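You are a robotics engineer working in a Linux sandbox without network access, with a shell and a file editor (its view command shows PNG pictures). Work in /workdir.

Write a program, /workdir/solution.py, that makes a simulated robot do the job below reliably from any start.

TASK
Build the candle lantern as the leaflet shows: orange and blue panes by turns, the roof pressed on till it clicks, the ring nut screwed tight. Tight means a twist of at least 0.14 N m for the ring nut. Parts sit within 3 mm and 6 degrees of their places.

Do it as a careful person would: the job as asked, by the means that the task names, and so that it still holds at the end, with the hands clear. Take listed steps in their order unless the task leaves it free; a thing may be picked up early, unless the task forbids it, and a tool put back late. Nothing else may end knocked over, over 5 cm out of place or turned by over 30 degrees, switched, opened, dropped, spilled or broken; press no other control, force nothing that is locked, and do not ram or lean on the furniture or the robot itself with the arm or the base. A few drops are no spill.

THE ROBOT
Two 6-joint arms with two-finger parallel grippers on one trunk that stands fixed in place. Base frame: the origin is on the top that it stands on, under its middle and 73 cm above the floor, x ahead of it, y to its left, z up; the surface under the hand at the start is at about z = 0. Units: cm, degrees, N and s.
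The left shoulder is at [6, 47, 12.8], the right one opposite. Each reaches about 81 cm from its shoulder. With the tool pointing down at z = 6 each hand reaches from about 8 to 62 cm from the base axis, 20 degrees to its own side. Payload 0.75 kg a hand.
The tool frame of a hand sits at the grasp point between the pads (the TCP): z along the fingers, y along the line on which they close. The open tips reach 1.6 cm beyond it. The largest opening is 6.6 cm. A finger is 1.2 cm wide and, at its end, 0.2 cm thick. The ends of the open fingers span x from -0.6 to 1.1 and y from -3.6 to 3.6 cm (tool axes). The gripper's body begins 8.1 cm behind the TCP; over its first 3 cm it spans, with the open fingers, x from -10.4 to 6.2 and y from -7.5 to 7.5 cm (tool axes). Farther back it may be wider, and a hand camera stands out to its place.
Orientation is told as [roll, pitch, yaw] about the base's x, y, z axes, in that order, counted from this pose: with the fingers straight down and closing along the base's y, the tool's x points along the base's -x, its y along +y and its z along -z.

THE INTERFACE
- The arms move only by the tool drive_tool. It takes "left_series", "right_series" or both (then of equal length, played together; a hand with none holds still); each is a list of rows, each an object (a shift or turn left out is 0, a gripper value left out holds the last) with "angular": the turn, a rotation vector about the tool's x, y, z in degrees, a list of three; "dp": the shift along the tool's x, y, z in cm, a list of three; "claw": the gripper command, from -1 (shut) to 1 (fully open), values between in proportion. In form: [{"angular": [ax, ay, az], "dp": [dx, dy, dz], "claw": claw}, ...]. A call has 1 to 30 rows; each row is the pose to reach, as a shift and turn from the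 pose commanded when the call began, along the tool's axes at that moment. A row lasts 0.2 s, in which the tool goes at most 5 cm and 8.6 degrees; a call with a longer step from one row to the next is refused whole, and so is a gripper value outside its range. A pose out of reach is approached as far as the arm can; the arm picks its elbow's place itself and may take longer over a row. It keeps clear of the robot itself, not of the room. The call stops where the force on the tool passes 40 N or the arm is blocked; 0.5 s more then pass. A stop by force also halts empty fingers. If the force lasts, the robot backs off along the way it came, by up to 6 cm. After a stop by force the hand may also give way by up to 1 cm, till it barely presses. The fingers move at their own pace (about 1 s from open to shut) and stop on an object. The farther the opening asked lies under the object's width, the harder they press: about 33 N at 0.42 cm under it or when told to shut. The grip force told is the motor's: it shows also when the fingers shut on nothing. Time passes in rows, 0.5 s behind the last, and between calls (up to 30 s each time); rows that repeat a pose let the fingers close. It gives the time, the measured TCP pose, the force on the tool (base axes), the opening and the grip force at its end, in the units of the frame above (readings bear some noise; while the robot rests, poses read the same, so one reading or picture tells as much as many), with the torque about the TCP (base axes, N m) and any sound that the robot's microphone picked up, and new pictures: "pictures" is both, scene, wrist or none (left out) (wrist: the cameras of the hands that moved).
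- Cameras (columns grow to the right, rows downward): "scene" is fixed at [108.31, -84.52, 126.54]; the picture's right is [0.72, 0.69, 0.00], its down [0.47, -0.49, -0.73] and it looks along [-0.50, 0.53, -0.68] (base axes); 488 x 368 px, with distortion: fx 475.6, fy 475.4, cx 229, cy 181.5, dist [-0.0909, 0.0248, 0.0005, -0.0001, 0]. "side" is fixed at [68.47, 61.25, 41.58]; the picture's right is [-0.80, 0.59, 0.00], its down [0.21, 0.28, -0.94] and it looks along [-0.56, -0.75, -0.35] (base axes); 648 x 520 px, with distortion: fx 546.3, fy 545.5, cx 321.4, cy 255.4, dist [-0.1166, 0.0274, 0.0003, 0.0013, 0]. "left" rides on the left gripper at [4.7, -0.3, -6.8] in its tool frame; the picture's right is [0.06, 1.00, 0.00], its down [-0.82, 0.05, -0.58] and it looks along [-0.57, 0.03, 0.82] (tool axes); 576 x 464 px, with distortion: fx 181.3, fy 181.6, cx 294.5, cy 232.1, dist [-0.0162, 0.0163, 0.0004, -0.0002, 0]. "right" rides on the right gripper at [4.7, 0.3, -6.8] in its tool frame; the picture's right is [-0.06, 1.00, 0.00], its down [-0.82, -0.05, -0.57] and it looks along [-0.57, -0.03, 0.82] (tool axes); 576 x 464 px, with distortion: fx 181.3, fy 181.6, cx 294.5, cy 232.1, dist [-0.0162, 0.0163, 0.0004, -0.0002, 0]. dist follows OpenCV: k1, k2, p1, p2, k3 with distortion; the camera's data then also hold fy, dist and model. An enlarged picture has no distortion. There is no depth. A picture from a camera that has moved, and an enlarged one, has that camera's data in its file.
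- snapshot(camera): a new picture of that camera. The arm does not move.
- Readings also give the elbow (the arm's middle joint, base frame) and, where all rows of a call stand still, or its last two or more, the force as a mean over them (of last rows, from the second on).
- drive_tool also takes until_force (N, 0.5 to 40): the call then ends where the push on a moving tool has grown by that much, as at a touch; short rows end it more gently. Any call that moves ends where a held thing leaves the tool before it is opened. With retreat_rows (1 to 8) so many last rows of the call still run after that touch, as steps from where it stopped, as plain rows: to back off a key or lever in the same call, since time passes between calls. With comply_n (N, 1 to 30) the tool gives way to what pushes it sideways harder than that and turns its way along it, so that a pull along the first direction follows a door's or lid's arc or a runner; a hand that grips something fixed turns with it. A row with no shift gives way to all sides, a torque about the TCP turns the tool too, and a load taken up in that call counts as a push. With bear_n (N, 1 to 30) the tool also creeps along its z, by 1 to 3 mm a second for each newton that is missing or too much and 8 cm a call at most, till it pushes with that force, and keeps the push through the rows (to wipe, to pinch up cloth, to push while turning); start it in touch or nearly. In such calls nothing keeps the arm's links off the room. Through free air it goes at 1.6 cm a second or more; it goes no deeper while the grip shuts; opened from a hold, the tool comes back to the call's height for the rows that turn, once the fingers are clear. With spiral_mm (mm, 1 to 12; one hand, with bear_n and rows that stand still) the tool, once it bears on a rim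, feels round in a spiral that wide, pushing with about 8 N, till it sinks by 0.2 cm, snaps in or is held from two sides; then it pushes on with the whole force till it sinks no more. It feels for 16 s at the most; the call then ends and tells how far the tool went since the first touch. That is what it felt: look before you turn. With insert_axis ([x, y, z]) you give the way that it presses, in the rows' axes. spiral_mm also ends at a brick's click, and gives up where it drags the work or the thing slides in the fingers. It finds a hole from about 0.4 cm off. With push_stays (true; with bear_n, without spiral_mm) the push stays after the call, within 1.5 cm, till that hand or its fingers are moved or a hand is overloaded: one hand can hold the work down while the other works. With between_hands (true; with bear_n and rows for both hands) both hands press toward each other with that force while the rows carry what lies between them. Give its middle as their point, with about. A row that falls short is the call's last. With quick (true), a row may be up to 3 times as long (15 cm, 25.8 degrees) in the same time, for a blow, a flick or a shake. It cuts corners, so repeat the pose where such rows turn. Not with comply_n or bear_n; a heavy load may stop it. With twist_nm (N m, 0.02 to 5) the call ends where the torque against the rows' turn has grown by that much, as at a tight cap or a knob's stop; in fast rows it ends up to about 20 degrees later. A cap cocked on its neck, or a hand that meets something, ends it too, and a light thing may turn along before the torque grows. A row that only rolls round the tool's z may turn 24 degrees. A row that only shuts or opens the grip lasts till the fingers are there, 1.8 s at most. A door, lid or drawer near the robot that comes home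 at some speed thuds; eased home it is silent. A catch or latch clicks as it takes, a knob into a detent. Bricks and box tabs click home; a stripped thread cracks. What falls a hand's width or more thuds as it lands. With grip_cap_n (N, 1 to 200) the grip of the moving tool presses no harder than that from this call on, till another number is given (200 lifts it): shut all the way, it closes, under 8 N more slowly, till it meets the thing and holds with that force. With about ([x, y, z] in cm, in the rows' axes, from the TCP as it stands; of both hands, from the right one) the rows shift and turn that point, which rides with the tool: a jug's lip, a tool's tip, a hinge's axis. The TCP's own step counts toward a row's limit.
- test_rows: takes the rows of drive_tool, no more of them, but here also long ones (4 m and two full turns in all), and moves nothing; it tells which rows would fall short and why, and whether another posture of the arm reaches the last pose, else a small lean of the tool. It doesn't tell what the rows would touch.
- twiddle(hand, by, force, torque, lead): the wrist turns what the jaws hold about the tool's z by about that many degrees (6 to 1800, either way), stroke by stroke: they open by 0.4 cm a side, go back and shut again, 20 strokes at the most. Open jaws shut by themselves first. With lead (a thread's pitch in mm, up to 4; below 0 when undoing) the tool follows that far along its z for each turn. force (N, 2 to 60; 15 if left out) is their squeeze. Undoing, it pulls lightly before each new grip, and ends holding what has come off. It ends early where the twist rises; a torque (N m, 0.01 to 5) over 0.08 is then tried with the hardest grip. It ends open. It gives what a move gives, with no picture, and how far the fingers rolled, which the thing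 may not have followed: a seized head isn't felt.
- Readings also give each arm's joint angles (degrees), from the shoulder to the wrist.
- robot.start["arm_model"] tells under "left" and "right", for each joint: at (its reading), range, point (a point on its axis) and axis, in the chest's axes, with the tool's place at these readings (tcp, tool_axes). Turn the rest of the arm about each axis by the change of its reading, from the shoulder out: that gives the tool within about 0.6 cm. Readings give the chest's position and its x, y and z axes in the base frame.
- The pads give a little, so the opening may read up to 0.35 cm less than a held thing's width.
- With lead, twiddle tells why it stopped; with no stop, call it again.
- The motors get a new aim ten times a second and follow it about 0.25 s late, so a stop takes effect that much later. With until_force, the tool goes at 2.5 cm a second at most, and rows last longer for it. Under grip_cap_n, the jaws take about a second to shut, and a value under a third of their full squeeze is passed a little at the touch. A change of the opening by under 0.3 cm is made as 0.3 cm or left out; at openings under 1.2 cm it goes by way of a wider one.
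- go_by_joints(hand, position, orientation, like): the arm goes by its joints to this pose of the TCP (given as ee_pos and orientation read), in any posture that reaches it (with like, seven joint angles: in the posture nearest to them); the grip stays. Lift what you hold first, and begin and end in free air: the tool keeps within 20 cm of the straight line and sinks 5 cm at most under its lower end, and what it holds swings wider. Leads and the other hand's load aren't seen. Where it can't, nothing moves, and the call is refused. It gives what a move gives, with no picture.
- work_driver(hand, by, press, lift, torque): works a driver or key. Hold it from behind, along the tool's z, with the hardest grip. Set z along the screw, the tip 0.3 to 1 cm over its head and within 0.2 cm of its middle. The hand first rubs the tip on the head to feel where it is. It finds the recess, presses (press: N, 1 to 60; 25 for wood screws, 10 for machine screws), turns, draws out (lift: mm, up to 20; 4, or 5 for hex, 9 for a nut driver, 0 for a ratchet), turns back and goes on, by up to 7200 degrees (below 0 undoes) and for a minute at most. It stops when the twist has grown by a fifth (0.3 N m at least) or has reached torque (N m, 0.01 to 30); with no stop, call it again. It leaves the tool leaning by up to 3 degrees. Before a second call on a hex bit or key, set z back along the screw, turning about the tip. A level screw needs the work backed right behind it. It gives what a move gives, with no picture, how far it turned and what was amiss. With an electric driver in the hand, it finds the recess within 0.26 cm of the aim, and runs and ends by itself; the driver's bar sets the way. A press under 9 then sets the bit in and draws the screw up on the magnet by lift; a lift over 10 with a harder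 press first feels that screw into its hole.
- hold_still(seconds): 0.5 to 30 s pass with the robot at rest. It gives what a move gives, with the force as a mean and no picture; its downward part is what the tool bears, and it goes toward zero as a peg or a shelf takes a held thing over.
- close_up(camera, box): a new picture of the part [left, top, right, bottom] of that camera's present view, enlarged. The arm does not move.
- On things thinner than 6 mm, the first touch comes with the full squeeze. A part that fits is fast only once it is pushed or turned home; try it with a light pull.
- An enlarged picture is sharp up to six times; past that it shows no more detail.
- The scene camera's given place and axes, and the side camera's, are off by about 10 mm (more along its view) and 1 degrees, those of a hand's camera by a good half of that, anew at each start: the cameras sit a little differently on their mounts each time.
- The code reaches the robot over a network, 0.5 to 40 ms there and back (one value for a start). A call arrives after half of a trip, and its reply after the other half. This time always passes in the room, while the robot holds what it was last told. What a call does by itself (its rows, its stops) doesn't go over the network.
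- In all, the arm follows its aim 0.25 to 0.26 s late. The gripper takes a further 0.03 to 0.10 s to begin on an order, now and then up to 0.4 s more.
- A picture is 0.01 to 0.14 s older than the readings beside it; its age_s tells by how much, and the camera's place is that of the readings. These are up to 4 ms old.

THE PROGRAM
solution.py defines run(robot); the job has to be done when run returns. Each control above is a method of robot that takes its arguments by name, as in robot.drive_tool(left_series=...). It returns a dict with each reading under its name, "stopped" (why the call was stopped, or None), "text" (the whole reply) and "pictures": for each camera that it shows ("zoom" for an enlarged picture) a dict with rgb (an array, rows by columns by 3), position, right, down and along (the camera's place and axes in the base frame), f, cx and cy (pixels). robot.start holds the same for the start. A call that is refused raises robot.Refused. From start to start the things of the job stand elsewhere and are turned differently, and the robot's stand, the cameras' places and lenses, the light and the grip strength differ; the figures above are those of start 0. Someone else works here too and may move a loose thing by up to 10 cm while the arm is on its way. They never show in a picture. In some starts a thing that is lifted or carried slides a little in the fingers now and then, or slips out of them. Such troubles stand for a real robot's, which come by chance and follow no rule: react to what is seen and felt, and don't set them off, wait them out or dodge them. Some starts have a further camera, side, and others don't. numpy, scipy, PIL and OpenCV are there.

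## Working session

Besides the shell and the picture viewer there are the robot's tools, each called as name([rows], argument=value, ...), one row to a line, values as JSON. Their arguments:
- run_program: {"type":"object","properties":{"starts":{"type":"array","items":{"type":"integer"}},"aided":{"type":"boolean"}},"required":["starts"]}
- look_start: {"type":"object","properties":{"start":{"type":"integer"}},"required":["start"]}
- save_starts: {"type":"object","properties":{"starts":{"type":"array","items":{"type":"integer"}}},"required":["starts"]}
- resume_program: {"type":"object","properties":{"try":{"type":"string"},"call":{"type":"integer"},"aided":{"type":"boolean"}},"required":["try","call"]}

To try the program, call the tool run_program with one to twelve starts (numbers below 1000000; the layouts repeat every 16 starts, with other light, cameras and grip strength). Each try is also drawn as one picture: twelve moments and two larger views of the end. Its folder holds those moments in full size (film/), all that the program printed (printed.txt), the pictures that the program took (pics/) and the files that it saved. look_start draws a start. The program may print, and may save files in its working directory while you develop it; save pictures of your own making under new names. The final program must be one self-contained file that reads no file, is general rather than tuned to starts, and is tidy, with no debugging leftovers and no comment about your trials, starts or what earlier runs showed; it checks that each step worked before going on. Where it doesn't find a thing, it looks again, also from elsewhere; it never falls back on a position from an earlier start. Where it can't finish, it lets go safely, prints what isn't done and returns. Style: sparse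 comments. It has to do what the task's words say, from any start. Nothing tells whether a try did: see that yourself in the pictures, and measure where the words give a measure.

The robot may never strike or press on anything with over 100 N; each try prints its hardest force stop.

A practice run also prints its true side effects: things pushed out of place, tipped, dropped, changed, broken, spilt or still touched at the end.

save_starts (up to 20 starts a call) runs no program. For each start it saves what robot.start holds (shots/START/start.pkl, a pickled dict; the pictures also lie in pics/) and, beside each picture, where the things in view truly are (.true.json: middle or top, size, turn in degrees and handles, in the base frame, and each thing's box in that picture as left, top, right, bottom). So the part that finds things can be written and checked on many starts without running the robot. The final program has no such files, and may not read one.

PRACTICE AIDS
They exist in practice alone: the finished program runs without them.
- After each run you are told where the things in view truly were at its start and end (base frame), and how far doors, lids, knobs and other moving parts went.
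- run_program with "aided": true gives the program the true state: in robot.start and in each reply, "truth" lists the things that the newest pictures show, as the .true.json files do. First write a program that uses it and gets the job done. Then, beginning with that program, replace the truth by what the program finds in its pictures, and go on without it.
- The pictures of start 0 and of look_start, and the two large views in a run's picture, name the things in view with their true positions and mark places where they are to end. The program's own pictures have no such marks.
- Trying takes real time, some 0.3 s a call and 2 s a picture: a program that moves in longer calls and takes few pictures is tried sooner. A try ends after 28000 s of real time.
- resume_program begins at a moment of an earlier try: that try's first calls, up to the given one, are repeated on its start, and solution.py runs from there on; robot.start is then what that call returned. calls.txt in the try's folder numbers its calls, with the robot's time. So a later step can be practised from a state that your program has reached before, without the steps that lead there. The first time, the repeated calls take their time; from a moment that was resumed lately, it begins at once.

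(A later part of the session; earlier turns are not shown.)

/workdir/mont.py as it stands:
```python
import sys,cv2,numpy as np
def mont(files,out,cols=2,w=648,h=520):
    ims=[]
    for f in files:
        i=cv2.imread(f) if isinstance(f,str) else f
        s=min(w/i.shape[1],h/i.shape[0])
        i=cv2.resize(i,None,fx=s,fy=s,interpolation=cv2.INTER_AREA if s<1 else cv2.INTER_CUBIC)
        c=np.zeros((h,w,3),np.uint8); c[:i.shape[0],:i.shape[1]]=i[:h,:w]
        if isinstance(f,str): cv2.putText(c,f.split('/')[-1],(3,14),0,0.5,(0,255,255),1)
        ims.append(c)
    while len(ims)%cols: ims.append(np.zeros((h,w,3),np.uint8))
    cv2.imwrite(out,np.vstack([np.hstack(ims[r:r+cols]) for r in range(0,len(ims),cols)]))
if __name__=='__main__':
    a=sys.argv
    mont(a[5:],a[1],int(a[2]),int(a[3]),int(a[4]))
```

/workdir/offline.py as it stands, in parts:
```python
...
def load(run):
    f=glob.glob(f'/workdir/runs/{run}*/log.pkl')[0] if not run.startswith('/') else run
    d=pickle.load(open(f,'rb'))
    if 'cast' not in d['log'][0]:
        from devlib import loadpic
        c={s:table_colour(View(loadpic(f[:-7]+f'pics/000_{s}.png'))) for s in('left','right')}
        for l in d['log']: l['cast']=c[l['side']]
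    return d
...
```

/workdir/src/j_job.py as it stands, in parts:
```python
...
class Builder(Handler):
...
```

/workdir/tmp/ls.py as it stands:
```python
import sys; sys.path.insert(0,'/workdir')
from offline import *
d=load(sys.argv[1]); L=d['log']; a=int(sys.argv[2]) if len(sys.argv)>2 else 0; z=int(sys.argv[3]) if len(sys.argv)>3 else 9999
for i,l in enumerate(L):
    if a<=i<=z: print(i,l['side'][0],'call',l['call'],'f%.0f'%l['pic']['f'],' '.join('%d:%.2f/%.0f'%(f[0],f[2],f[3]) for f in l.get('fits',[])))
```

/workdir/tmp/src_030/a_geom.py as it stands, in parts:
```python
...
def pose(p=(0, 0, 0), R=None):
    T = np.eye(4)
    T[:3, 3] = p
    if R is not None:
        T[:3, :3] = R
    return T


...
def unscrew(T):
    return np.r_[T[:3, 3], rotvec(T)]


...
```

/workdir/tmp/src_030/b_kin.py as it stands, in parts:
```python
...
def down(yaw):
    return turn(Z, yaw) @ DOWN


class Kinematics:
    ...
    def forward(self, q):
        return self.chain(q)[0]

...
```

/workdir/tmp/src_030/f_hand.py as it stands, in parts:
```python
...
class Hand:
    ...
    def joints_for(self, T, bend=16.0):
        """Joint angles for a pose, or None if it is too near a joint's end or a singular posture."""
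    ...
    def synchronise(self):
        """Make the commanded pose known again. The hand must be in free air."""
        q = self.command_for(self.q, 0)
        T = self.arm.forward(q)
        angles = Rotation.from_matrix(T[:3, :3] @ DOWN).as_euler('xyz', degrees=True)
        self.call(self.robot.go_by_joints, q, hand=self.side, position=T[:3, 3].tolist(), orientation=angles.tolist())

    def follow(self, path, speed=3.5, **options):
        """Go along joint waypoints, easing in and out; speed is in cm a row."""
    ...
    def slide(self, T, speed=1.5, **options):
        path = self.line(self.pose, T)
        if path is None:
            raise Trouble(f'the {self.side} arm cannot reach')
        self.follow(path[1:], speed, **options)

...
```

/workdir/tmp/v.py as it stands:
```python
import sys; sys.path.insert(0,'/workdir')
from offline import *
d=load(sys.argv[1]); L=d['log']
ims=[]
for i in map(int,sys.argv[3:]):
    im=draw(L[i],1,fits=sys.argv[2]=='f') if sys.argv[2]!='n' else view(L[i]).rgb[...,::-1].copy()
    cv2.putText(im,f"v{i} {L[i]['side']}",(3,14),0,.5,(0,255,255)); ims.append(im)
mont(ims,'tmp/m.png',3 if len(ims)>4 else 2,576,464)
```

```bash
cd /workdir && ls runs | tail -30; head -c 2500 runs/031_start111/printed.txt; python3 tmp/ls.py 031_start111 14 34
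```

```text
023_start21
023_start22
023_start23
023_start25
023_start26
023_start27
023_start28
023_start29
023_start30
023_start31
024_start23
025_start23
026_start23
027_start23
028_start23
029_start23
030_start100
030_start101
030_start102
030_start104
030_start106
030_start107
030_start109
030_start23
031_start110
031_start111
031_start112
031_start113
031_start114
031_start115
DROP candle holder from [ 28.7 -19.6  18.7] -> [([25.2, -25.0, 1.6], [-0.8, 3.9], 93)] c87 v33
Trying again: slip.
   at c87 v33 [('r', [28.7, -19.5, 18.7], 0.0, 'candle holder')]
Trying again: no room to grasp the candle.
   at c181 v51 [('l', [31.6, 41.5, 25.8], 3.56, None), ('r', [25.0, -5.9, 15.6], 4.4, None)]
Trying again: no room to grasp the candle.
   at c203 v54 [('l', [31.5, 41.5, 25.8], 3.56, None), ('r', [14.0, 0.3, 15.6], 4.4, None)]
Trying again: no room to grasp the candle.
   at c228 v57 [('l', [18.9, 4.9, 15.7], 2.0, None), ('r', [30.9, -40.6, 26.5], 4.4, None)]
Trying again: no room to grasp the candle.
   at c251 v60 [('l', [13.9, 2.6, 15.9], 2.0, None), ('r', [30.7, -40.7, 26.1], 4.4, None)]
Trying again: no room to grasp the candle.
   at c273 v63 [('l', [31.5, 41.5, 25.8], 2.0, None), ('r', [13.8, 3.7, 15.4], 4.4, None)]
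Trying again: no room to grasp the candle.
   at c297 v66 [('r', [18.7, -6.9, 16.0], 4.4, None)]
Trying again: no room to grasp the candle.
   at c318 v69 [('r', [18.8, -7.6, 16.1], 4.4, None)]
Trying again: no room to grasp the candle.
FAILED no room to grasp the candle c340 v72
DROP orange pane from [  7.2 -25.8  16. ] -> [([0.0, -32.3, 0.2], [0.0, 0.3], 90)] c429 v87
Trying again: slip.
   at c429 v87 [('r', [7.2, -25.7, 16.3], 0.0, 'orange pane')]
Trying again: the orange pane is not where it was.
   at c476 v93 [('r', [-2.8, -30.5, 14.0], 0.0, None)]
Trying again: the orange pane is not where it was.
   at c515 v96 [('r', [-2.3, -30.5, 13.2], 0.0, None)]
Trying again: the orange pane is not where it was.
   at c554 v99 [('r', [-2.5, -30.7, 12.8], 0.0, None)]
Trying again: the orange pane is not where it was.
   at c593 v102 [('r', [-2.8, -30.6, 13.2], 0.0, None)]
Trying again: the orange pane is not where it was.
   at c632 v105 [('r', [-6.2, -32.9, 7.3], 0.0, None)]
Trying again: the orange pane is not where it was.
   at c672 v108 [('r', [-6.1, -32.1, 7.1], 0.0, None)]
Trying again: the orange pane is not where it was.
FAILED the orange pane is not where it was c711 v111
DROP blue pane from [22.5 31.9 17.2] -> [([14.6, 33.0, 3.3], [0.0, 6.6], 94)] c777 v120
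Trying again: slip.
   at c777 v120 [('l', [22.6, 31.9, 17.5], 0.0, 'blue pane')]
FAILED the blue pane is not to be found c855 v153
DROP roof from [-0.3 22.4 21. ] -> [([-0.6, 22.2, 4.2], [0.0, 8.4], 0)] c902 v160
Trying again: slip.
   at c902 v160 [('l', [-0.4, 22.4, 21.5], 0.0, 'roof')]
DROP ring nut from [  4.  -11.5  11.1] -> [([2.2, -11.4, 0.9], [-1.3,14 l call 38 f499 0:1.00/1 0:1.00/1
15 l call 40 f448 0:0.99/1 0:0.99/1
16 r call 43 f181 
17 r call 45 f181 
18 r call 47 f181 
19 l call 49 f181 
20 l call 51 f476 1:1.00/1 1:1.00/2 1:1.00/2 1:1.00/3 1:1.00/1
21 r call 53 f771 13:1.00/4 13:1.00/4 13:1.00/4 13:0.99/4 13:1.00/4
22 l call 55 f672 13:0.88/4 13:0.88/5 13:0.89/4 13:0.14/1
23 l call 57 f752 13:0.90/5 13:0.90/5 13:0.90/6 13:0.90/5 13:0.90/5
24 r call 59 f1084 2:0.21/1 2:0.46/3 2:0.34/0 2:0.30/2
25 r call 61 f992 2:1.00/1 2:0.35/0 2:0.45/1 2:0.34/1 2:1.00/1
26 r call 63 f1069 3:0.99/1 3:0.99/2 3:0.75/3 3:0.78/4 3:0.99/1
27 l call 65 f1071 4:0.19/3 4:0.34/3 4:0.42/2 4:0.34/1 4:0.12/0
28 l call 67 f993 4:0.14/1 4:0.34/2 4:0.34/1 4:0.38/1 4:0.18/1
29 r call 69 f905 4:0.21/1 4:0.30/0 4:0.32/3 4:0.31/3 4:0.30/1
30 r call 71 f1084 4:0.18/1 4:0.25/3 4:0.49/2 4:0.51/2 4:0.12/1
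31 r call 73 f1044 4:0.35/0 4:0.75/3 4:0.90/5 4:1.00/5 4:0.35/1 4:1.00/0
32 r call 77 f866 2:0.99/1
33 r call 95 f582 0:1.00/0
34 r call 97 f181 
```

```bash
cd /workdir && python3 tmp/v.py 031_start111 f 27 28 29 30 31 && cp tmp/m.png tmp/m1.png && python3 tmp/v.py 031_start111 n 16 17 18 19 31 && python3 - <<'E'
from offline import *
d=load('031_start111'); L=d['log']
print(L[32]['things'][4]); print([ (t['name'],t['centre']) for t in L[31]['truth']])
E
```

```text
[[ -0.948   0.     -0.319   7.653]
 [ -0.319  -0.      0.948 -35.14 ]
 [  0.      1.      0.      1.101]
 [  0.      0.      0.      1.   ]]
[('lantern frame', [27.0, -6.3, 5.8]), ('candle holder', [27.3, -29.8, 2.6]), ('short candle', [19.0, 14.5, 2.9]), ('orange pane', [9.7, -33.4, 5.6]), ('orange pane', [8.4, -29.6, 5.6]), ('orange pane', [7.1, -25.8, 5.6]), ('blue pane', [21.1, 27.5, 5.6]), ('blue pane', [22.0, 31.4, 5.6]), ('blue pane', [22.9, 35.3, 5.6]), ('lantern roof', [-1.2, 21.7, 4.2]), ('ring nut', [2.3, -9.7, 1.4]), ('leaflet', [-20.6, -2.7, 13.3]), ('pane holder', [8.3, -29.5, 1.3]), ('pane holder', [22.0, 31.2, 1.3])]
```

View /workdir/tmp/m1.png

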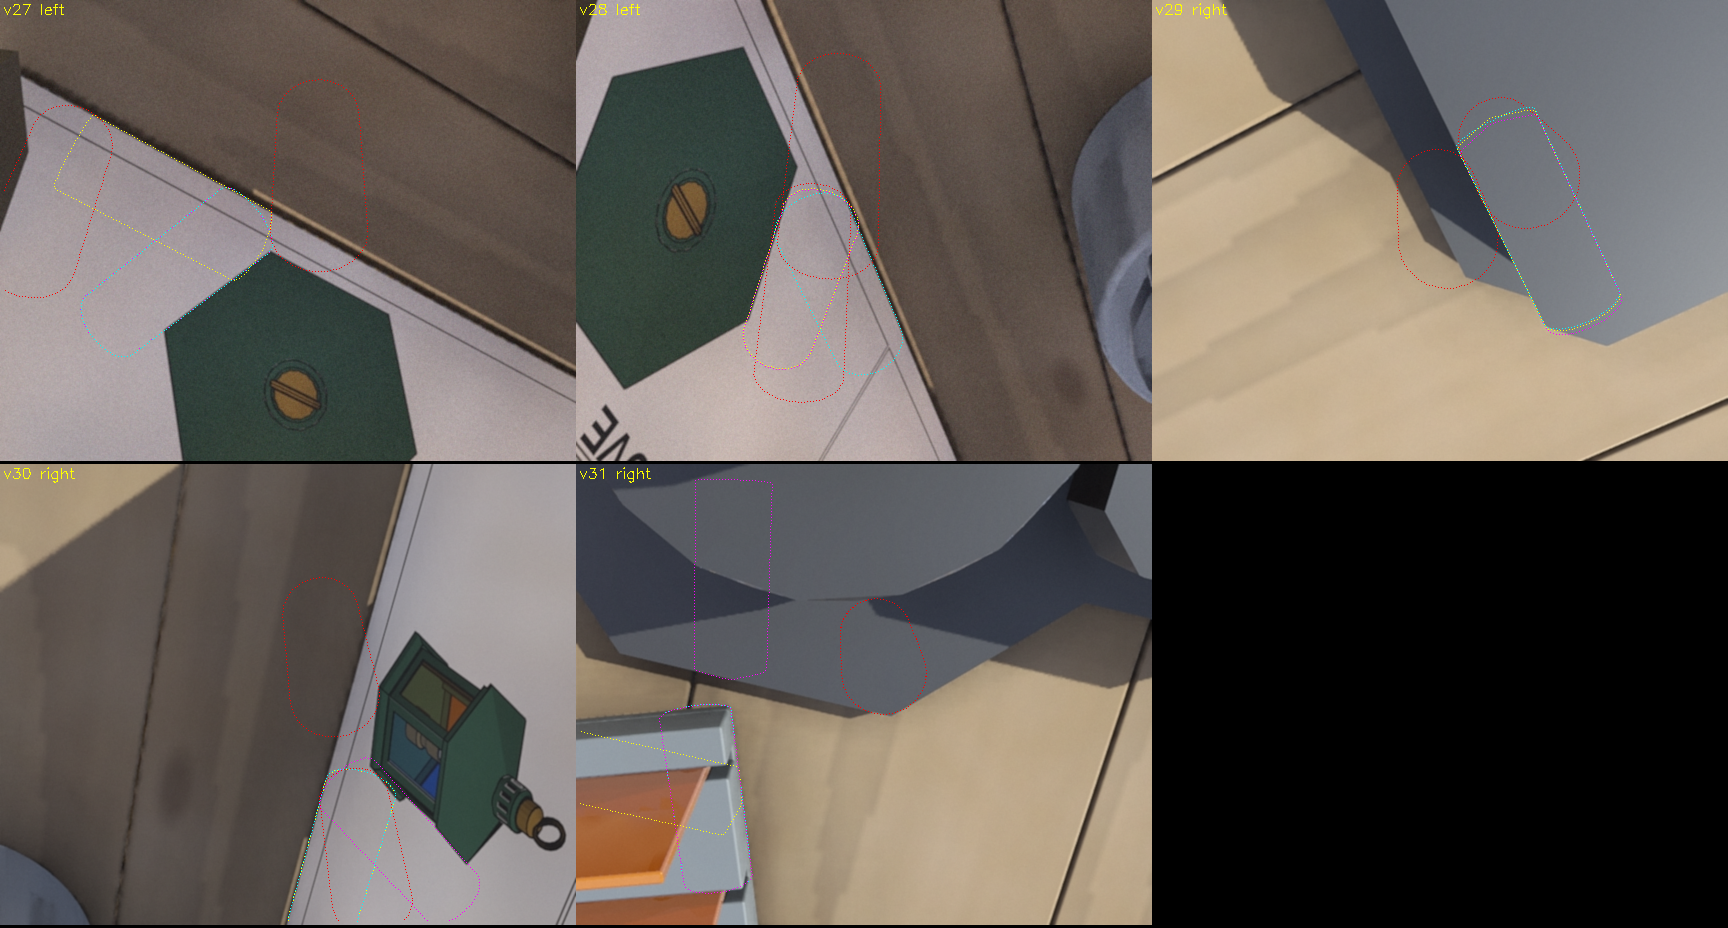

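View /workdir/tmp/m.png

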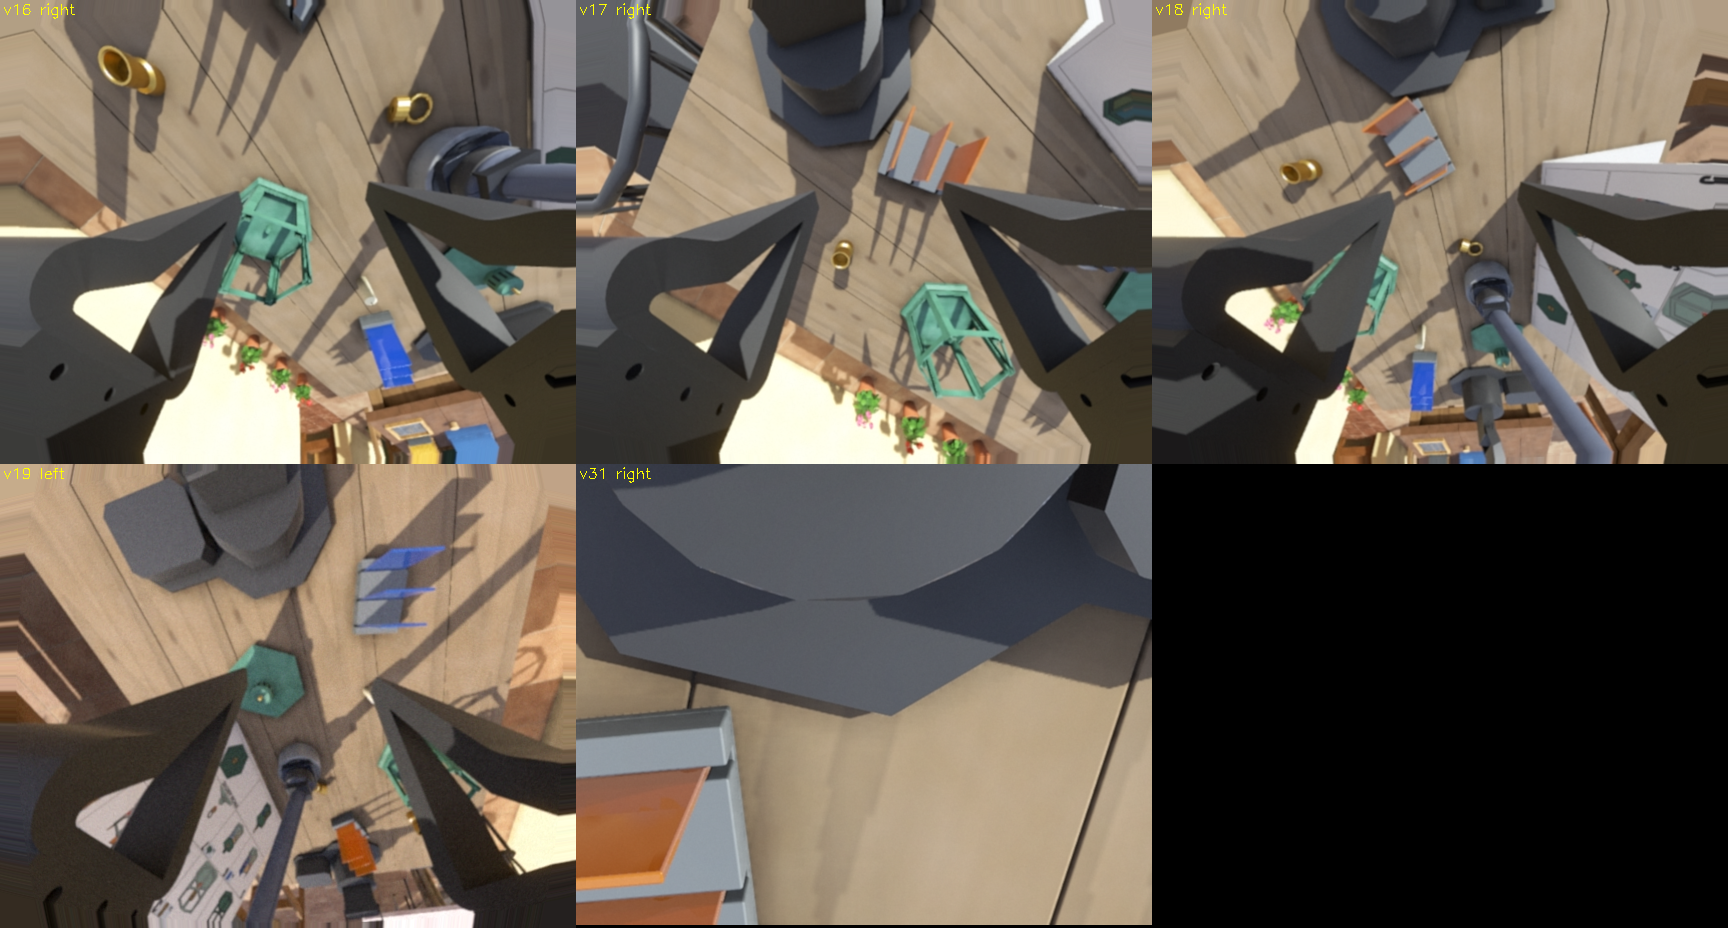

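```bash
cd /workdir && cat tmp/arm.py | head -20; python3 tmp/ls.py 031_start111 87 97; python3 tmp/arm.py 031_start111 445 478 5 | cut -c1-200; python3 tmp/v.py 031_start111 f 89 90 91 92 93 94
```

```text
import sys; sys.path.insert(0,'/workdir')
from offline import *
d=load(sys.argv[1]); a,z=int(sys.argv[2]),int(sys.argv[3]); idx=int(sys.argv[4]) if len(sys.argv)>4 else None
ev=[]
for side,aim,q,F,Tq,held,call,_ in d['arm']:
    if a<=call<=z:
        off,_,_,base=d['cal'][side]; T=base@Kinematics((6,47*(1 if side=='left' else -1),12.8)).forward(q+off)
        ev.append((call,'%s tcp %s lag %s F %s'%(side[0],T[:3,3].round(2),(aim-q).round(1),F)))
for i,l in enumerate(d['log']):
    if a<=l['call']<=z and idx is not None and idx in l['things']:
        Fr=l['things'].get(0,l['things'].get(14)); R=inv(Fr)@l['things'][idx]
        ev.append((l['call'],'v%d rel %s tilt %s frame %s'%(i,R[:3,3].round(2),np.degrees(R[:2,2]).round(1),Fr[:3,3].round(2))))
for c,s in sorted(ev): print(c,s)
87 r call 438 f541 0:1.00/1
88 r call 440 f181 
89 r call 442 f772 7:0.51/1 7:0.50/1 7:0.48/3 7:0.51/2
90 r call 445 f765 7:0.03/1 7:0.05/2 7:0.04/1 7:0.34/3
91 r call 447 f683 7:1.00/1 7:1.00/2 7:1.00/2 7:1.00/3 7:1.00/1
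92 r call 451 f505 7:0.97/1
93 r call 484 f662 0:0.99/0
94 r call 486 f809 7:1.00/1
95 r call 490 f502 7:0.99/1
96 r call 523 f617 0:1.00/1
97 r call 525 f930 7:1.00/0
445 v90 rel [-5.72 -0.    1.4 ] tilt [-0. -0.] frame [18.92 -4.63  0.  ]
446 r tcp [ -4.19 -25.71  19.37] lag [ 0.1 -1.4  0.2 -0.1  0.   0.2] F [-1.   3.1  0.3]
447 v91 rel [-5.72 -0.    1.4 ] tilt [-0. -0.] frame [18.92 -4.63  0.  ]
448 r tcp [ -4.22 -25.74  19.37] lag [-0.1 -0.8 -0.3  0.  -0.1 -0.1] F [ 0.2  0.8 -1.6]
449 r tcp [ -4.22 -25.74  19.38] lag [-0.1 -0.8 -0.3  0.  -0.1 -0.1] F [-0.4  0.7 -1.2]
450 r tcp [ -1.63 -32.58   8.56] lag [ 0.3 -0.9  0.2 -0.1 -0.3 -0. ] F [-1.   2.4  0.7]
451 v92 rel [-5.72 -0.    1.4 ] tilt [-0. -0.] frame [18.92 -4.63  0.  ]
452 r tcp [ -1.63 -32.58   7.44] lag [-0.2  5.   3.2  0.4 -7.3 -0.5] F [-0.2 -0.2  2.3]
453 r tcp [ -1.63 -32.66   7.74] lag [ -0.7  11.6   6.2   0.7 -16.5  -1.2] F [ 1.  -0.9  0.5]
454 r tcp [ -1.63 -32.67   7.71] lag [ -0.2   9.    7.2  -0.  -14.6   0. ] F [ 0.8 -1.9  2.6]
455 r tcp [ -1.61 -32.65   7.64] lag [  0.1   9.3   7.2  -0.3 -14.5   0.5] F [0.6 0.  3.2]
456 r tcp [ -1.6  -32.65   7.64] lag [  0.1   9.8   7.5  -0.1 -14.9   0.2] F [-0.8 -0.3  2.7]
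457 r tcp [ -1.6  -32.66   7.63] lag [ -0.   10.    7.9   0.  -15.1  -0. ] F [-1.2 -0.5  3. ]
458 r tcp [ -2.09 -31.54  12.8 ] lag [  0.3   3.5   8.9   0.1 -11.4   0.5] F [-1.4  0.3 -2. ]
459 r tcp [ -2.14 -31.46  12.8 ] lag [  0.3   4.1   9.3   0.1 -12.    0.6] F [-0.4  1.8 -0.3]
460 r tcp [ -2.25 -31.46  12.64] lag [ -0.1   4.6   9.5   0.2 -12.4   0.1] F [-0.2  2.8  0.8]
461 r tcp [ -2.25 -31.47  12.42] lag [ -0.1   5.2   9.5   0.1 -12.7   0.2] F [-0.5  1.   1. ]
462 r tcp [ -2.25 -31.48  12.12] lag [ -0.1   5.7   9.3   0.2 -12.9   0.1] F [-0.1  0.4  2.3]
463 r tcp [ -2.23 -31.44  11.81] lag [  0.    6.2   9.2   0.1 -12.9   0.2] F [0.4 0.3 2.3]
464 r tcp [ -2.29 -31.46  11.48] lag [ -0.1   6.7   9.    0.1 -13.    0. ] F [0.2 0.2 1.6]
465 r tcp [ -2.25 -31.5   11.22] lag [ -0.1   7.2   8.9   0.1 -13.5   0. ] F [ 0.5 -0.7  1.9]
466 r tcp [ -2.28 -31.53  10.8 ] lag [ -0.3   7.5   8.7   0.1 -13.5  -0.3] F [ 1.2 -0.2  0.8]
467 r tcp [ -2.31 -31.44  10.48] lag [ -0.2   7.6   8.8   0.1 -13.7  -0.2] F [ 0.8 -0.2  1.7]
468 r tcp [ -2.38 -31.41  10.18] lag [ -0.4   7.9   8.8   0.2 -14.   -0.6] F [1.  0.9 2.4]
469 r tcp [ -2.38 -31.4    9.91] lag [ -0.4   8.3   8.8   0.2 -14.4  -0.6] F [ 0.2 -0.7  2. ]
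470 r tcp [ -2.36 -31.45   9.48] lag [ -0.5   8.7   8.5   0.2 -14.5  -0.7] F [ 0.8 -1.4  2.9]
471 r tcp [ -2.35 -31.45   9.12] lag [ -0.5   9.    8.3   0.3 -14.7  -0.8] F [ 1.  -0.3  2.6]
472 r tcp [ -2.33 -31.41   8.73] lag [ -0.3   9.4   8.1   0.3 -14.7  -0.3] F [ 0.7 -1.2  1.7]
473 r tcp [ -2.33 -31.42   8.38] lag [ -0.4   9.8   8.    0.3 -14.9  -0.3] F [0.2 0.1 1.4]
474 r tcp [ -2.35 -31.36   8.04] lag [ -0.4  10.    7.9   0.3 -15.1  -0.3] F [ 0.  -0.6  3.1]
475 r tcp [ -2.69 -30.46  13.93] lag [  0.2   3.8   8.9   0.2 -11.6   0.2] F [ 0.2  0.7 -2.4]
476 r tcp [ -2.7  -30.44  13.97] lag [  0.2   3.8   9.    0.3 -11.6   0.2] F [-1.1  0.8 -2. ]
478 r tcp [ -2.97 -29.76  19.82] lag [-0.2  0.8  9.9  0.4 -9.7 -0.2] F [-0.2  0.2 -3.5]
```

View /workdir/tmp/m.png

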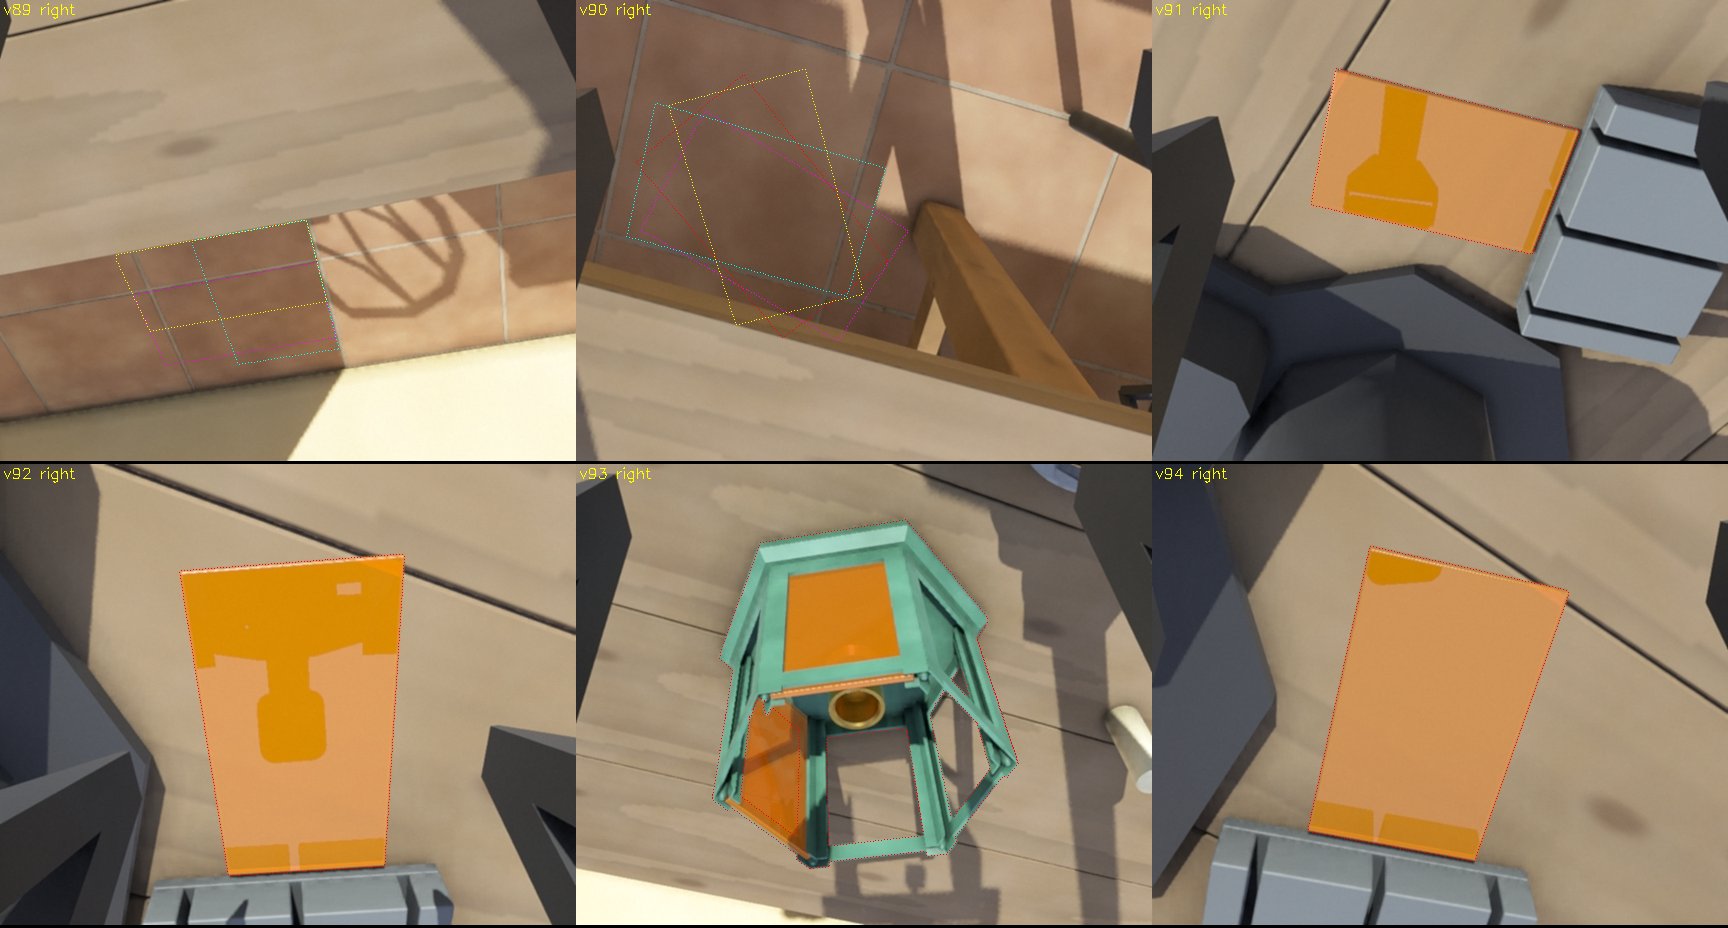

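```bash
cd /workdir && sed -n '450,456p' runs/031_start111/calls.txt | cut -c1-300; ls runs/031_start111; grep -h -o -i "short[^;.]*" runs/0[23]*/calls.txt | sort | uniq -c | sort -rn | head; python3 - <<'E'
from offline import *
import glob
for f in sorted(glob.glob('runs/0[23][0-9]_*/log.pkl')):
    if f[5:8] not in('023','030','031'): continue
    d=pickle.load(open(f,'rb')); bad=[(c,s[0],np.abs(a-q).max().round(1),norm(F).round(0)) for s,a,q,F,T,h,c,_ in d['arm'] if np.abs(a-q).max()>4 and norm(F)<8]
    if bad: print(f,len(bad),bad[:4])
E
```

```text
450 660.9 s drive_tool
451 660.9 s close_up
452 662.1 s drive_tool
453 663.5 s drive_tool
454 664.2 s drive_tool
455 665.1 s drive_tool
456 665.8 s drive_tool
calls.txt
film
film.png
log.pkl
pics
printed.txt
solution.py
runs/023_start28/log.pkl 9 [(86, 'r', np.float64(11.4), np.float64(2.0)), (87, 'r', np.float64(10.3), np.float64(2.0)), (88, 'r', np.float64(10.4), np.float64(2.0)), (89, 'r', np.float64(10.5), np.float64(1.0))]
runs/030_start100/log.pkl 10 [(385, 'r', np.float64(36.1), np.float64(5.0)), (386, 'r', np.float64(35.7), np.float64(4.0)), (387, 'r', np.float64(35.8), np.float64(5.0)), (388, 'r', np.float64(35.9), np.float64(5.0))]
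runs/031_start110/log.pkl 10 [(692, 'r', np.float64(12.0), np.float64(6.0)), (693, 'r', np.float64(13.7), np.float64(6.0)), (694, 'r', np.float64(12.9), np.float64(5.0)), (695, 'r', np.float64(13.2), np.float64(4.0))]
runs/031_start111/log.pkl 186 [(452, 'r', np.float64(7.3), np.float64(2.0)), (453, 'r', np.float64(16.5), np.float64(1.0)), (454, 'r', np.float64(14.6), np.float64(3.0)), (455, 'r', np.float64(14.5), np.float64(3.0))]
```

```bash
cd /workdir && python3 tmp/arm.py 023_start28 83 104 | cut -c1-130; head -c 600 runs/023_start28/printed.txt; echo; python3 tmp/arm.py 030_start100 380 400 | cut -c1-130; head -c 600 runs/030_start100/printed.txt; echo;  python3 tmp/arm.py 031_start110 690 696 | cut -c1-130
```

```text
83 r tcp [ 16.3  -36.52  11.93] lag [ 0.6 -0.6  0.  -0.2 -0.3  0.6] F [1.8 1.8 1.2]
85 r tcp [ 16.21 -36.5    9.57] lag [ 0.6  2.5  2.  -0.3 -3.9  0.7] F [ 0.6 -0.6  2.4]
86 r tcp [ 16.12 -36.48   9.52] lag [  0.3   7.    5.5  -0.3 -11.4   0.5] F [-0.4 -1.5  0.8]
87 r tcp [ 16.12 -36.49   9.49] lag [ -0.1   5.7   5.9   0.1 -10.3  -0.1] F [0.5 0.7 2.2]
88 r tcp [ 16.11 -36.5    9.47] lag [ -0.    6.1   5.9   0.  -10.4  -0. ] F [-1.1  0.2  1.9]
89 r tcp [ 16.1  -36.51   9.46] lag [ -0.    6.4   6.3   0.  -10.5  -0. ] F [-0.2 -0.7  0.8]
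90 r tcp [ 16.08 -36.52   9.44] lag [  0.1   6.5   6.4  -0.1 -10.7   0.1] F [ 0.4 -0.4  1.7]
91 r tcp [ 16.49 -36.1   13.55] lag [ 0.   2.3  6.3  0.  -7.9 -0.4] F [ 0.9 -0.2 -2.5]
92 r tcp [ 16.5  -36.09  13.59] lag [-0.1  2.4  6.4  0.1 -7.9 -0.5] F [ 0.1  0.5 -3.1]
94 r tcp [ 16.81 -35.87  17.67] lag [ 0.4  0.9  6.7 -0.  -7.   0.3] F [ 1.   0.2 -2.8]
95 r tcp [ 16.81 -35.82  17.79] lag [ 0.2  0.9  6.9 -0.  -7.1  0.2] F [-0.2  1.2 -2.2]
97 l tcp [30.66 41.02 26.34] lag [-0.1 -1.5  0.3 -0.1 -0.2  0. ] F [ 4.7 -1.2  2.2]
98 r tcp [ 16.83 -35.89  17.97] lag [ 0.4 -0.4 -0.3 -0.1 -0.   0.4] F [0.4 2.7 1.4]
99 r tcp [ 16.83 -35.9   17.96] lag [ 0.4 -0.3 -0.3 -0.1 -0.   0.4] F [-0.1  1.   0.7]
100 r tcp [  8.26 -14.73  24.5 ] lag [ 0.   0.1 -0.9  0.   0.4 -0.3] F [-0.1 -3.9 -2.9]
102 r tcp [  1.85 -36.33  20.28] lag [-0.1 -0.3  0.  -0.1  0.  -0. ] F [-1.1  2.6  2.5]
104 r tcp [  1.78 -36.44  20.3 ] lag [-0.7 -0.4 -0.4  0.1 -0.  -0.7] F [-0.3  2.  -0.6]
Trying again: the candle holder is not where it was.
   at c92 v34 [('r', [16.4, -36.1, 13.6], 0.0, None)]
Trying again: the ring nut is not where it was.
   at c401 v98 [('l', [20.8, 4.9, 21.8], 4.44, None), ('r', [24.2, -17.8, 8.3], 3.37, None)]
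The lantern is built.
survey c43 v16 | take_stock c80 v33 | ['rack 0.5 -0'] | holder c133 v44 | candle c166 v52 | orange c193 v58 | orange c221 v64 | orange c249 v70 | blue c296 v78 | blue c326 v84 | blue c353 v90 | roof c381 v96 | ng nut c589 v109 cpu 41

381 r tcp [ 19.06 -16.43  20.78] lag [-0.1 -1.1 -0.5  0.1 -0.  -0.2] F [ 0.   0.5 -0.8]
382 r tcp [ 19.06 -16.43  20.8 ] lag [-0.2 -1.  -0.5  0.2  0.  -0.3] F [ 0.7  0.2 -1. ]
383 r tcp [  2.14 -15.45   8.44] lag [ 0.1  0.2 -0.1  0.2 -0.2 -0.7] F [-0.7  0.5  2.9]
385 r tcp [  2.08 -13.97   5.99] lag [ -0.9  30.  -29.7   2.2  36.1  -0.9] F [ 0.1 -4.6  0.3]
386 r tcp [  2.11 -15.38   3.55] lag [ -0.9  26.9 -26.    2.   35.7  -1. ] F [ 0.4 -4.2  0. ]
387 r tcp [  2.25 -15.54   3.25] lag [ -0.9  25.4 -26.4   1.7  35.8  -0.9] F [-0.6  4.3 -1.7]
388 r tcp [  2.4  -15.54   3.34] lag [ -0.9  25.5 -26.6   1.8  35.9  -0.6] F [-0.1  5.2 -1.4]
389 r tcp [  2.38 -15.55   3.35] lag [ -1.   25.8 -26.7   2.   35.9  -0.2] F [-0.7  3.1 -0.2]
390 r tcp [  2.31 -15.54   3.4 ] lag [ -0.9  26.  -26.8   1.8  36.    0.1] F [ 0.   0.  -1.5]
391 r tcp [  2.5  -17.08   4.47] lag [ -2.2  23.8 -29.4   3.7  40.5  -4. ] F [-0.4  4.2 -0.9]
392 r tcp [  2.51 -17.12   4.47] lag [ -2.2  24.  -29.7   3.7  40.7  -4.1] F [-0.6  3.3 -0.9]
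393 l tcp [18.87  4.74 24.65] lag [ 0.1 -0.3 -0.9 -0.1  0.3  0.1] F [-1.5  5.  -3.7]
395 r tcp [  2.96 -17.69   6.02] lag [  -6.1    8.6  -28.5  154.6   13.6 -158.2] F [0.3 1.9 0.7]
396 r tcp [  2.93 -17.67   6.09] lag [  -6.1    8.6  -28.6  155.2   13.2 -158.6] F [-0.5  1.8  0.4]
398 l tcp [18.86  4.72 24.64] lag [ 0.  -1.3 -0.4  0.   0.1  0.1] F [ 0.5  0.4 -1. ]
399 l tcp [18.86  4.72 24.66] lag [ 0.  -1.3 -0.4 -0.   0.   0. ] F [-0.6  1.  -1. ]
400 l tcp [ 9.39 15.77 30.35] lag [-0.5 -1.5  0.   0.2  0.2 -0.8] F [ 1.8 -4.3  2.2]
Trying again: the ring nut is not where it was.
   at c392 v90 [('l', [19.0, 4.8, 21.7], 4.49, None), ('r', [2.5, -17.1, 4.5], 0.0, None)]
The lantern is built.
survey c41 v16 | take_stock c64 v27 | ['ring nut 0.5 5 lying', 'rack 0.5 0'] | holder c95 v35 | candle c138 v43 | orange c180 v51 | orange c215 v57 | orange c244 v63 | blue c291 v71 | blue c320 v77 | blue c348 v83 | <snap c376> | roof c380 v89 | ng nut c575 v101 cpu 37

690 r tcp [ 9.75 -9.17  8.81] lag [-0.1 -0.2  0.3  0.2 -0.5 -0.3] F [0.1 1.  1.9]
692 r tcp [ 7.86 -7.82  6.15] lag [  4.1   9.  -10.2  -5.5  12.    9.1] F [ 1.2 -5.6  0. ]
693 r tcp [ 8.64 -8.41  4.34] lag [  5.   10.6 -10.7  -7.6  13.7  12.1] F [ 0.3 -5.9  0.4]
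694 r tcp [ 8.71 -8.15  3.97] lag [ 5.2  8.8 -9.4 -7.8 12.9 12.4] F [1.6 4.3 1. ]
695 r tcp [ 8.81 -8.1   4.01] lag [ 5.5  8.9 -9.5 -7.6 13.2 12.1] F [1.9 3.4 1.4]
696 r tcp [ 8.82 -8.1   4.02] lag [ 5.7  9.2 -9.8 -7.5 13.6 11.6] F [3.  2.1 1.7]
```

```bash
cd /workdir && cat > solution.py <<'E'
import sys; sys.path.insert(0,'/workdir')
from dev import *
import time
def run(robot):
    b=Builder(robot); h=b.right; h.synchronise()
    def rows(Ts):
        o=inv(h.arm.forward(h.aim)); return [dict(dp=unscrew(o@T)[:3].tolist(),angular=unscrew(o@T)[3:].tolist()) for T in Ts]
    for Ts in ([pose((16,-36.5,z),down(-30)) for z in (20,14,12,10,8,6,4)],[pose((2,-14,z),down(20)) for z in (20,12,8,6,4,2)],[pose((25,-14,z),down(20)) for z in (20,12,8)],[pose((2,-12,2),down(20))]):
        t=time.time(); r=robot.test_rows(right_series=rows(Ts)); print({k:v for k,v in r.items() if k!='pictures'},time.time()-t)
    h.follow([h.joints_for(pose((16,-36.5,16),down(-30)))])
    h.slide(pose((16,-36.5,6),down(-30))); print(h.pose[:3,3]); 
    r=robot.drive_tool(right_series=[dict(dp=[0,0,1])]); print(r['text'],r['stopped'])
E
```

```text
(no output)
```

run_program(starts=[0], aided=true)

```text
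start 0: the program crashed; ended at 4 s after 6 calls; force stops 0; side effects: none; picture: runs/032_start0/film.png
truly, at the start (base frame, cm): lantern frame middle [26.4, -10.3, 5.8], turned 89.0 degrees; candle holder middle [16.8, 9.0, 2.6], turned -146.0 degrees; short candle middle [25.1, 7.9, 2.9], turned 140.0 degrees; orange pane middle [21.7, -34.5, 5.6], turned 160.0 degrees; orange pane middle [23.1, -30.8, 5.6], turned 160.0 degrees; orange pane middle [24.5, -27.0, 5.6], turned 160.0 degrees; blue pane middle [25.2, 16.9, 5.6], turned -164.0 degrees; blue pane middle [24.0, 20.7, 5.6], turned -164.0 degrees; blue pane middle [22.9, 24.6, 5.6], turned -164.0 degrees; lantern roof middle [4.3, 16.1, 4.2], turned 95.0 degrees; ring nut middle [6.8, -15.7, 1.4], turned 129.0 degrees; pane holder middle [24.1, 20.6, 1.3], turned 106.0 degrees; pane holder middle [23.2, -30.7, 1.3], turned 70.0 degrees
truly, at the end (base frame, cm): lantern frame middle [26.4, -10.3, 5.8], turned 89.0 degrees; candle holder middle [16.8, 9.0, 2.6], turned -146.0 degrees; short candle middle [25.1, 7.9, 2.9], turned 140.0 degrees; orange pane middle [21.7, -34.5, 5.6], turned 160.0 degrees; orange pane middle [23.1, -30.8, 5.6], turned 160.0 degrees; orange pane middle [24.5, -27.0, 5.6], turned 160.0 degrees; blue pane middle [25.2, 16.9, 5.6], turned -164.0 degrees; blue pane middle [24.0, 20.7, 5.6], turned -164.0 degrees; blue pane middle [22.9, 24.6, 5.6], turned -164.0 degrees; lantern roof middle [4.3, 16.1, 4.2], turned 95.0 degrees; ring nut middle [6.8, -15.7, 1.4], turned 129.0 degrees; pane holder middle [23.2, -30.7, 1.3], turned 70.0 degrees; pane holder middle [24.1, 20.6, 1.3], turned 106.0 degrees
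.2], 'yaw': -146.0, 'tilt': 0, 'foot_top_z': [0.0, 5.2]}, {'name': 'short candle', 'centre': [25.1, 7.9, 2.9], 'size': [2.2, 2.2, 5.8], 'yaw': 140.0, 'tilt': 0, 'foot_top_z': [0.0, 5.8]}, {'name': 'orange pane', 'centre': [21.7, -34.5, 5.6], 'size': [5.9, 0.3, 10.0], 'yaw': 160.0, 'tilt': 1, 'foot_top_z': [0.6, 10.6]}, {'name': 'orange pane', 'centre': [23.1, -30.8, 5.6], 'size': [5.9, 0.3, 10.0], 'yaw': 160.0, 'tilt': 1, 'foot_top_z': [0.6, 10.6]}, {'name': 'orange pane', 'centre': [24.5, -27.0, 5.6], 'size': [5.9, 0.3, 10.0], 'yaw': 160.0, 'tilt': 1, 'foot_top_z': [0.6, 10.6]}, {'name': 'blue pane', 'centre': [25.2, 16.9, 5.6], 'size': [5.9, 0.3, 10.0], 'yaw': -164.0, 'tilt': 1, 'foot_top_z': [0.6, 10.6]}, {'name': 'blue pane', 'centre': [24.0, 20.7, 5.6], 'size': [5.9, 0.3, 10.0], 'yaw': -164.0, 'tilt': 1, 'foot_top_z': [0.6, 10.6]}, {'name': 'blue pane', 'centre': [22.9, 24.6, 5.6], 'size': [5.9, 0.3, 10.0], 'yaw': -164.0, 'tilt': 1, 'foot_top_z': [0.6, 10.6]}, {'name': 'lantern roof', 'centre': [4.3, 16.1, 4.2], 'size': [16.3, 14.1, 8.4], 'yaw': 95.0, 'tilt': 0, 'foot_top_z': [0.0, 8.4]}, {'name': 'ring nut', 'centre': [6.8, -15.7, 1.4], 'size': [3.5, 2.7, 4.9], 'yaw': 129.0, 'tilt': 90, 'foot_top_z': [0.0, 2.7]}, {'name': 'pane holder', 'centre': [24.1, 20.6, 1.3], 'size': [10.8, 7.2, 2.6], 'yaw': 106.0, 'tilt': 0, 'foot_top_z': [0.0, 2.6]}, {'name': 'pane holder', 'centre': [23.2, -30.7, 1.3], 'size': [10.8, 7.2, 2.6], 'yaw': 70.0, 'tilt': 0, 'foot_top_z': [0.0, 2.6]}]} 0.092193603515625
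Traceback (most recent call last):
  File "solution.py", line 10, in run
    h.follow([h.joints_for(pose((16,-36.5,16),down(-30)))])
    ~~~~~~~~^^^^^^^^^^^^^^^^^^^^^^^^^^^^^^^^^^^^^^^^^^^^^^^
  File "/workdir/src/f_hand.py", line 179, in follow
    self.send(commands + commands[-1:], **options)
    ~~~~~~~~~^^^^^^^^^^^^^^^^^^^^^^^^^^^^^^^^^^^^^
  File "/workdir/dev.py", line 72, in _logsend
    finally: ARM.append((self.side,self.aim.copy(),self.q.copy(),self.force,self.torque,self.held is not None,self.robot.calls,self.robot.last.get('text','')[:0]))
                                                                                                                               ^^^^^^^^^^^^^^^^^^^
AttributeError: 'function' object has no attribute 'get'
```

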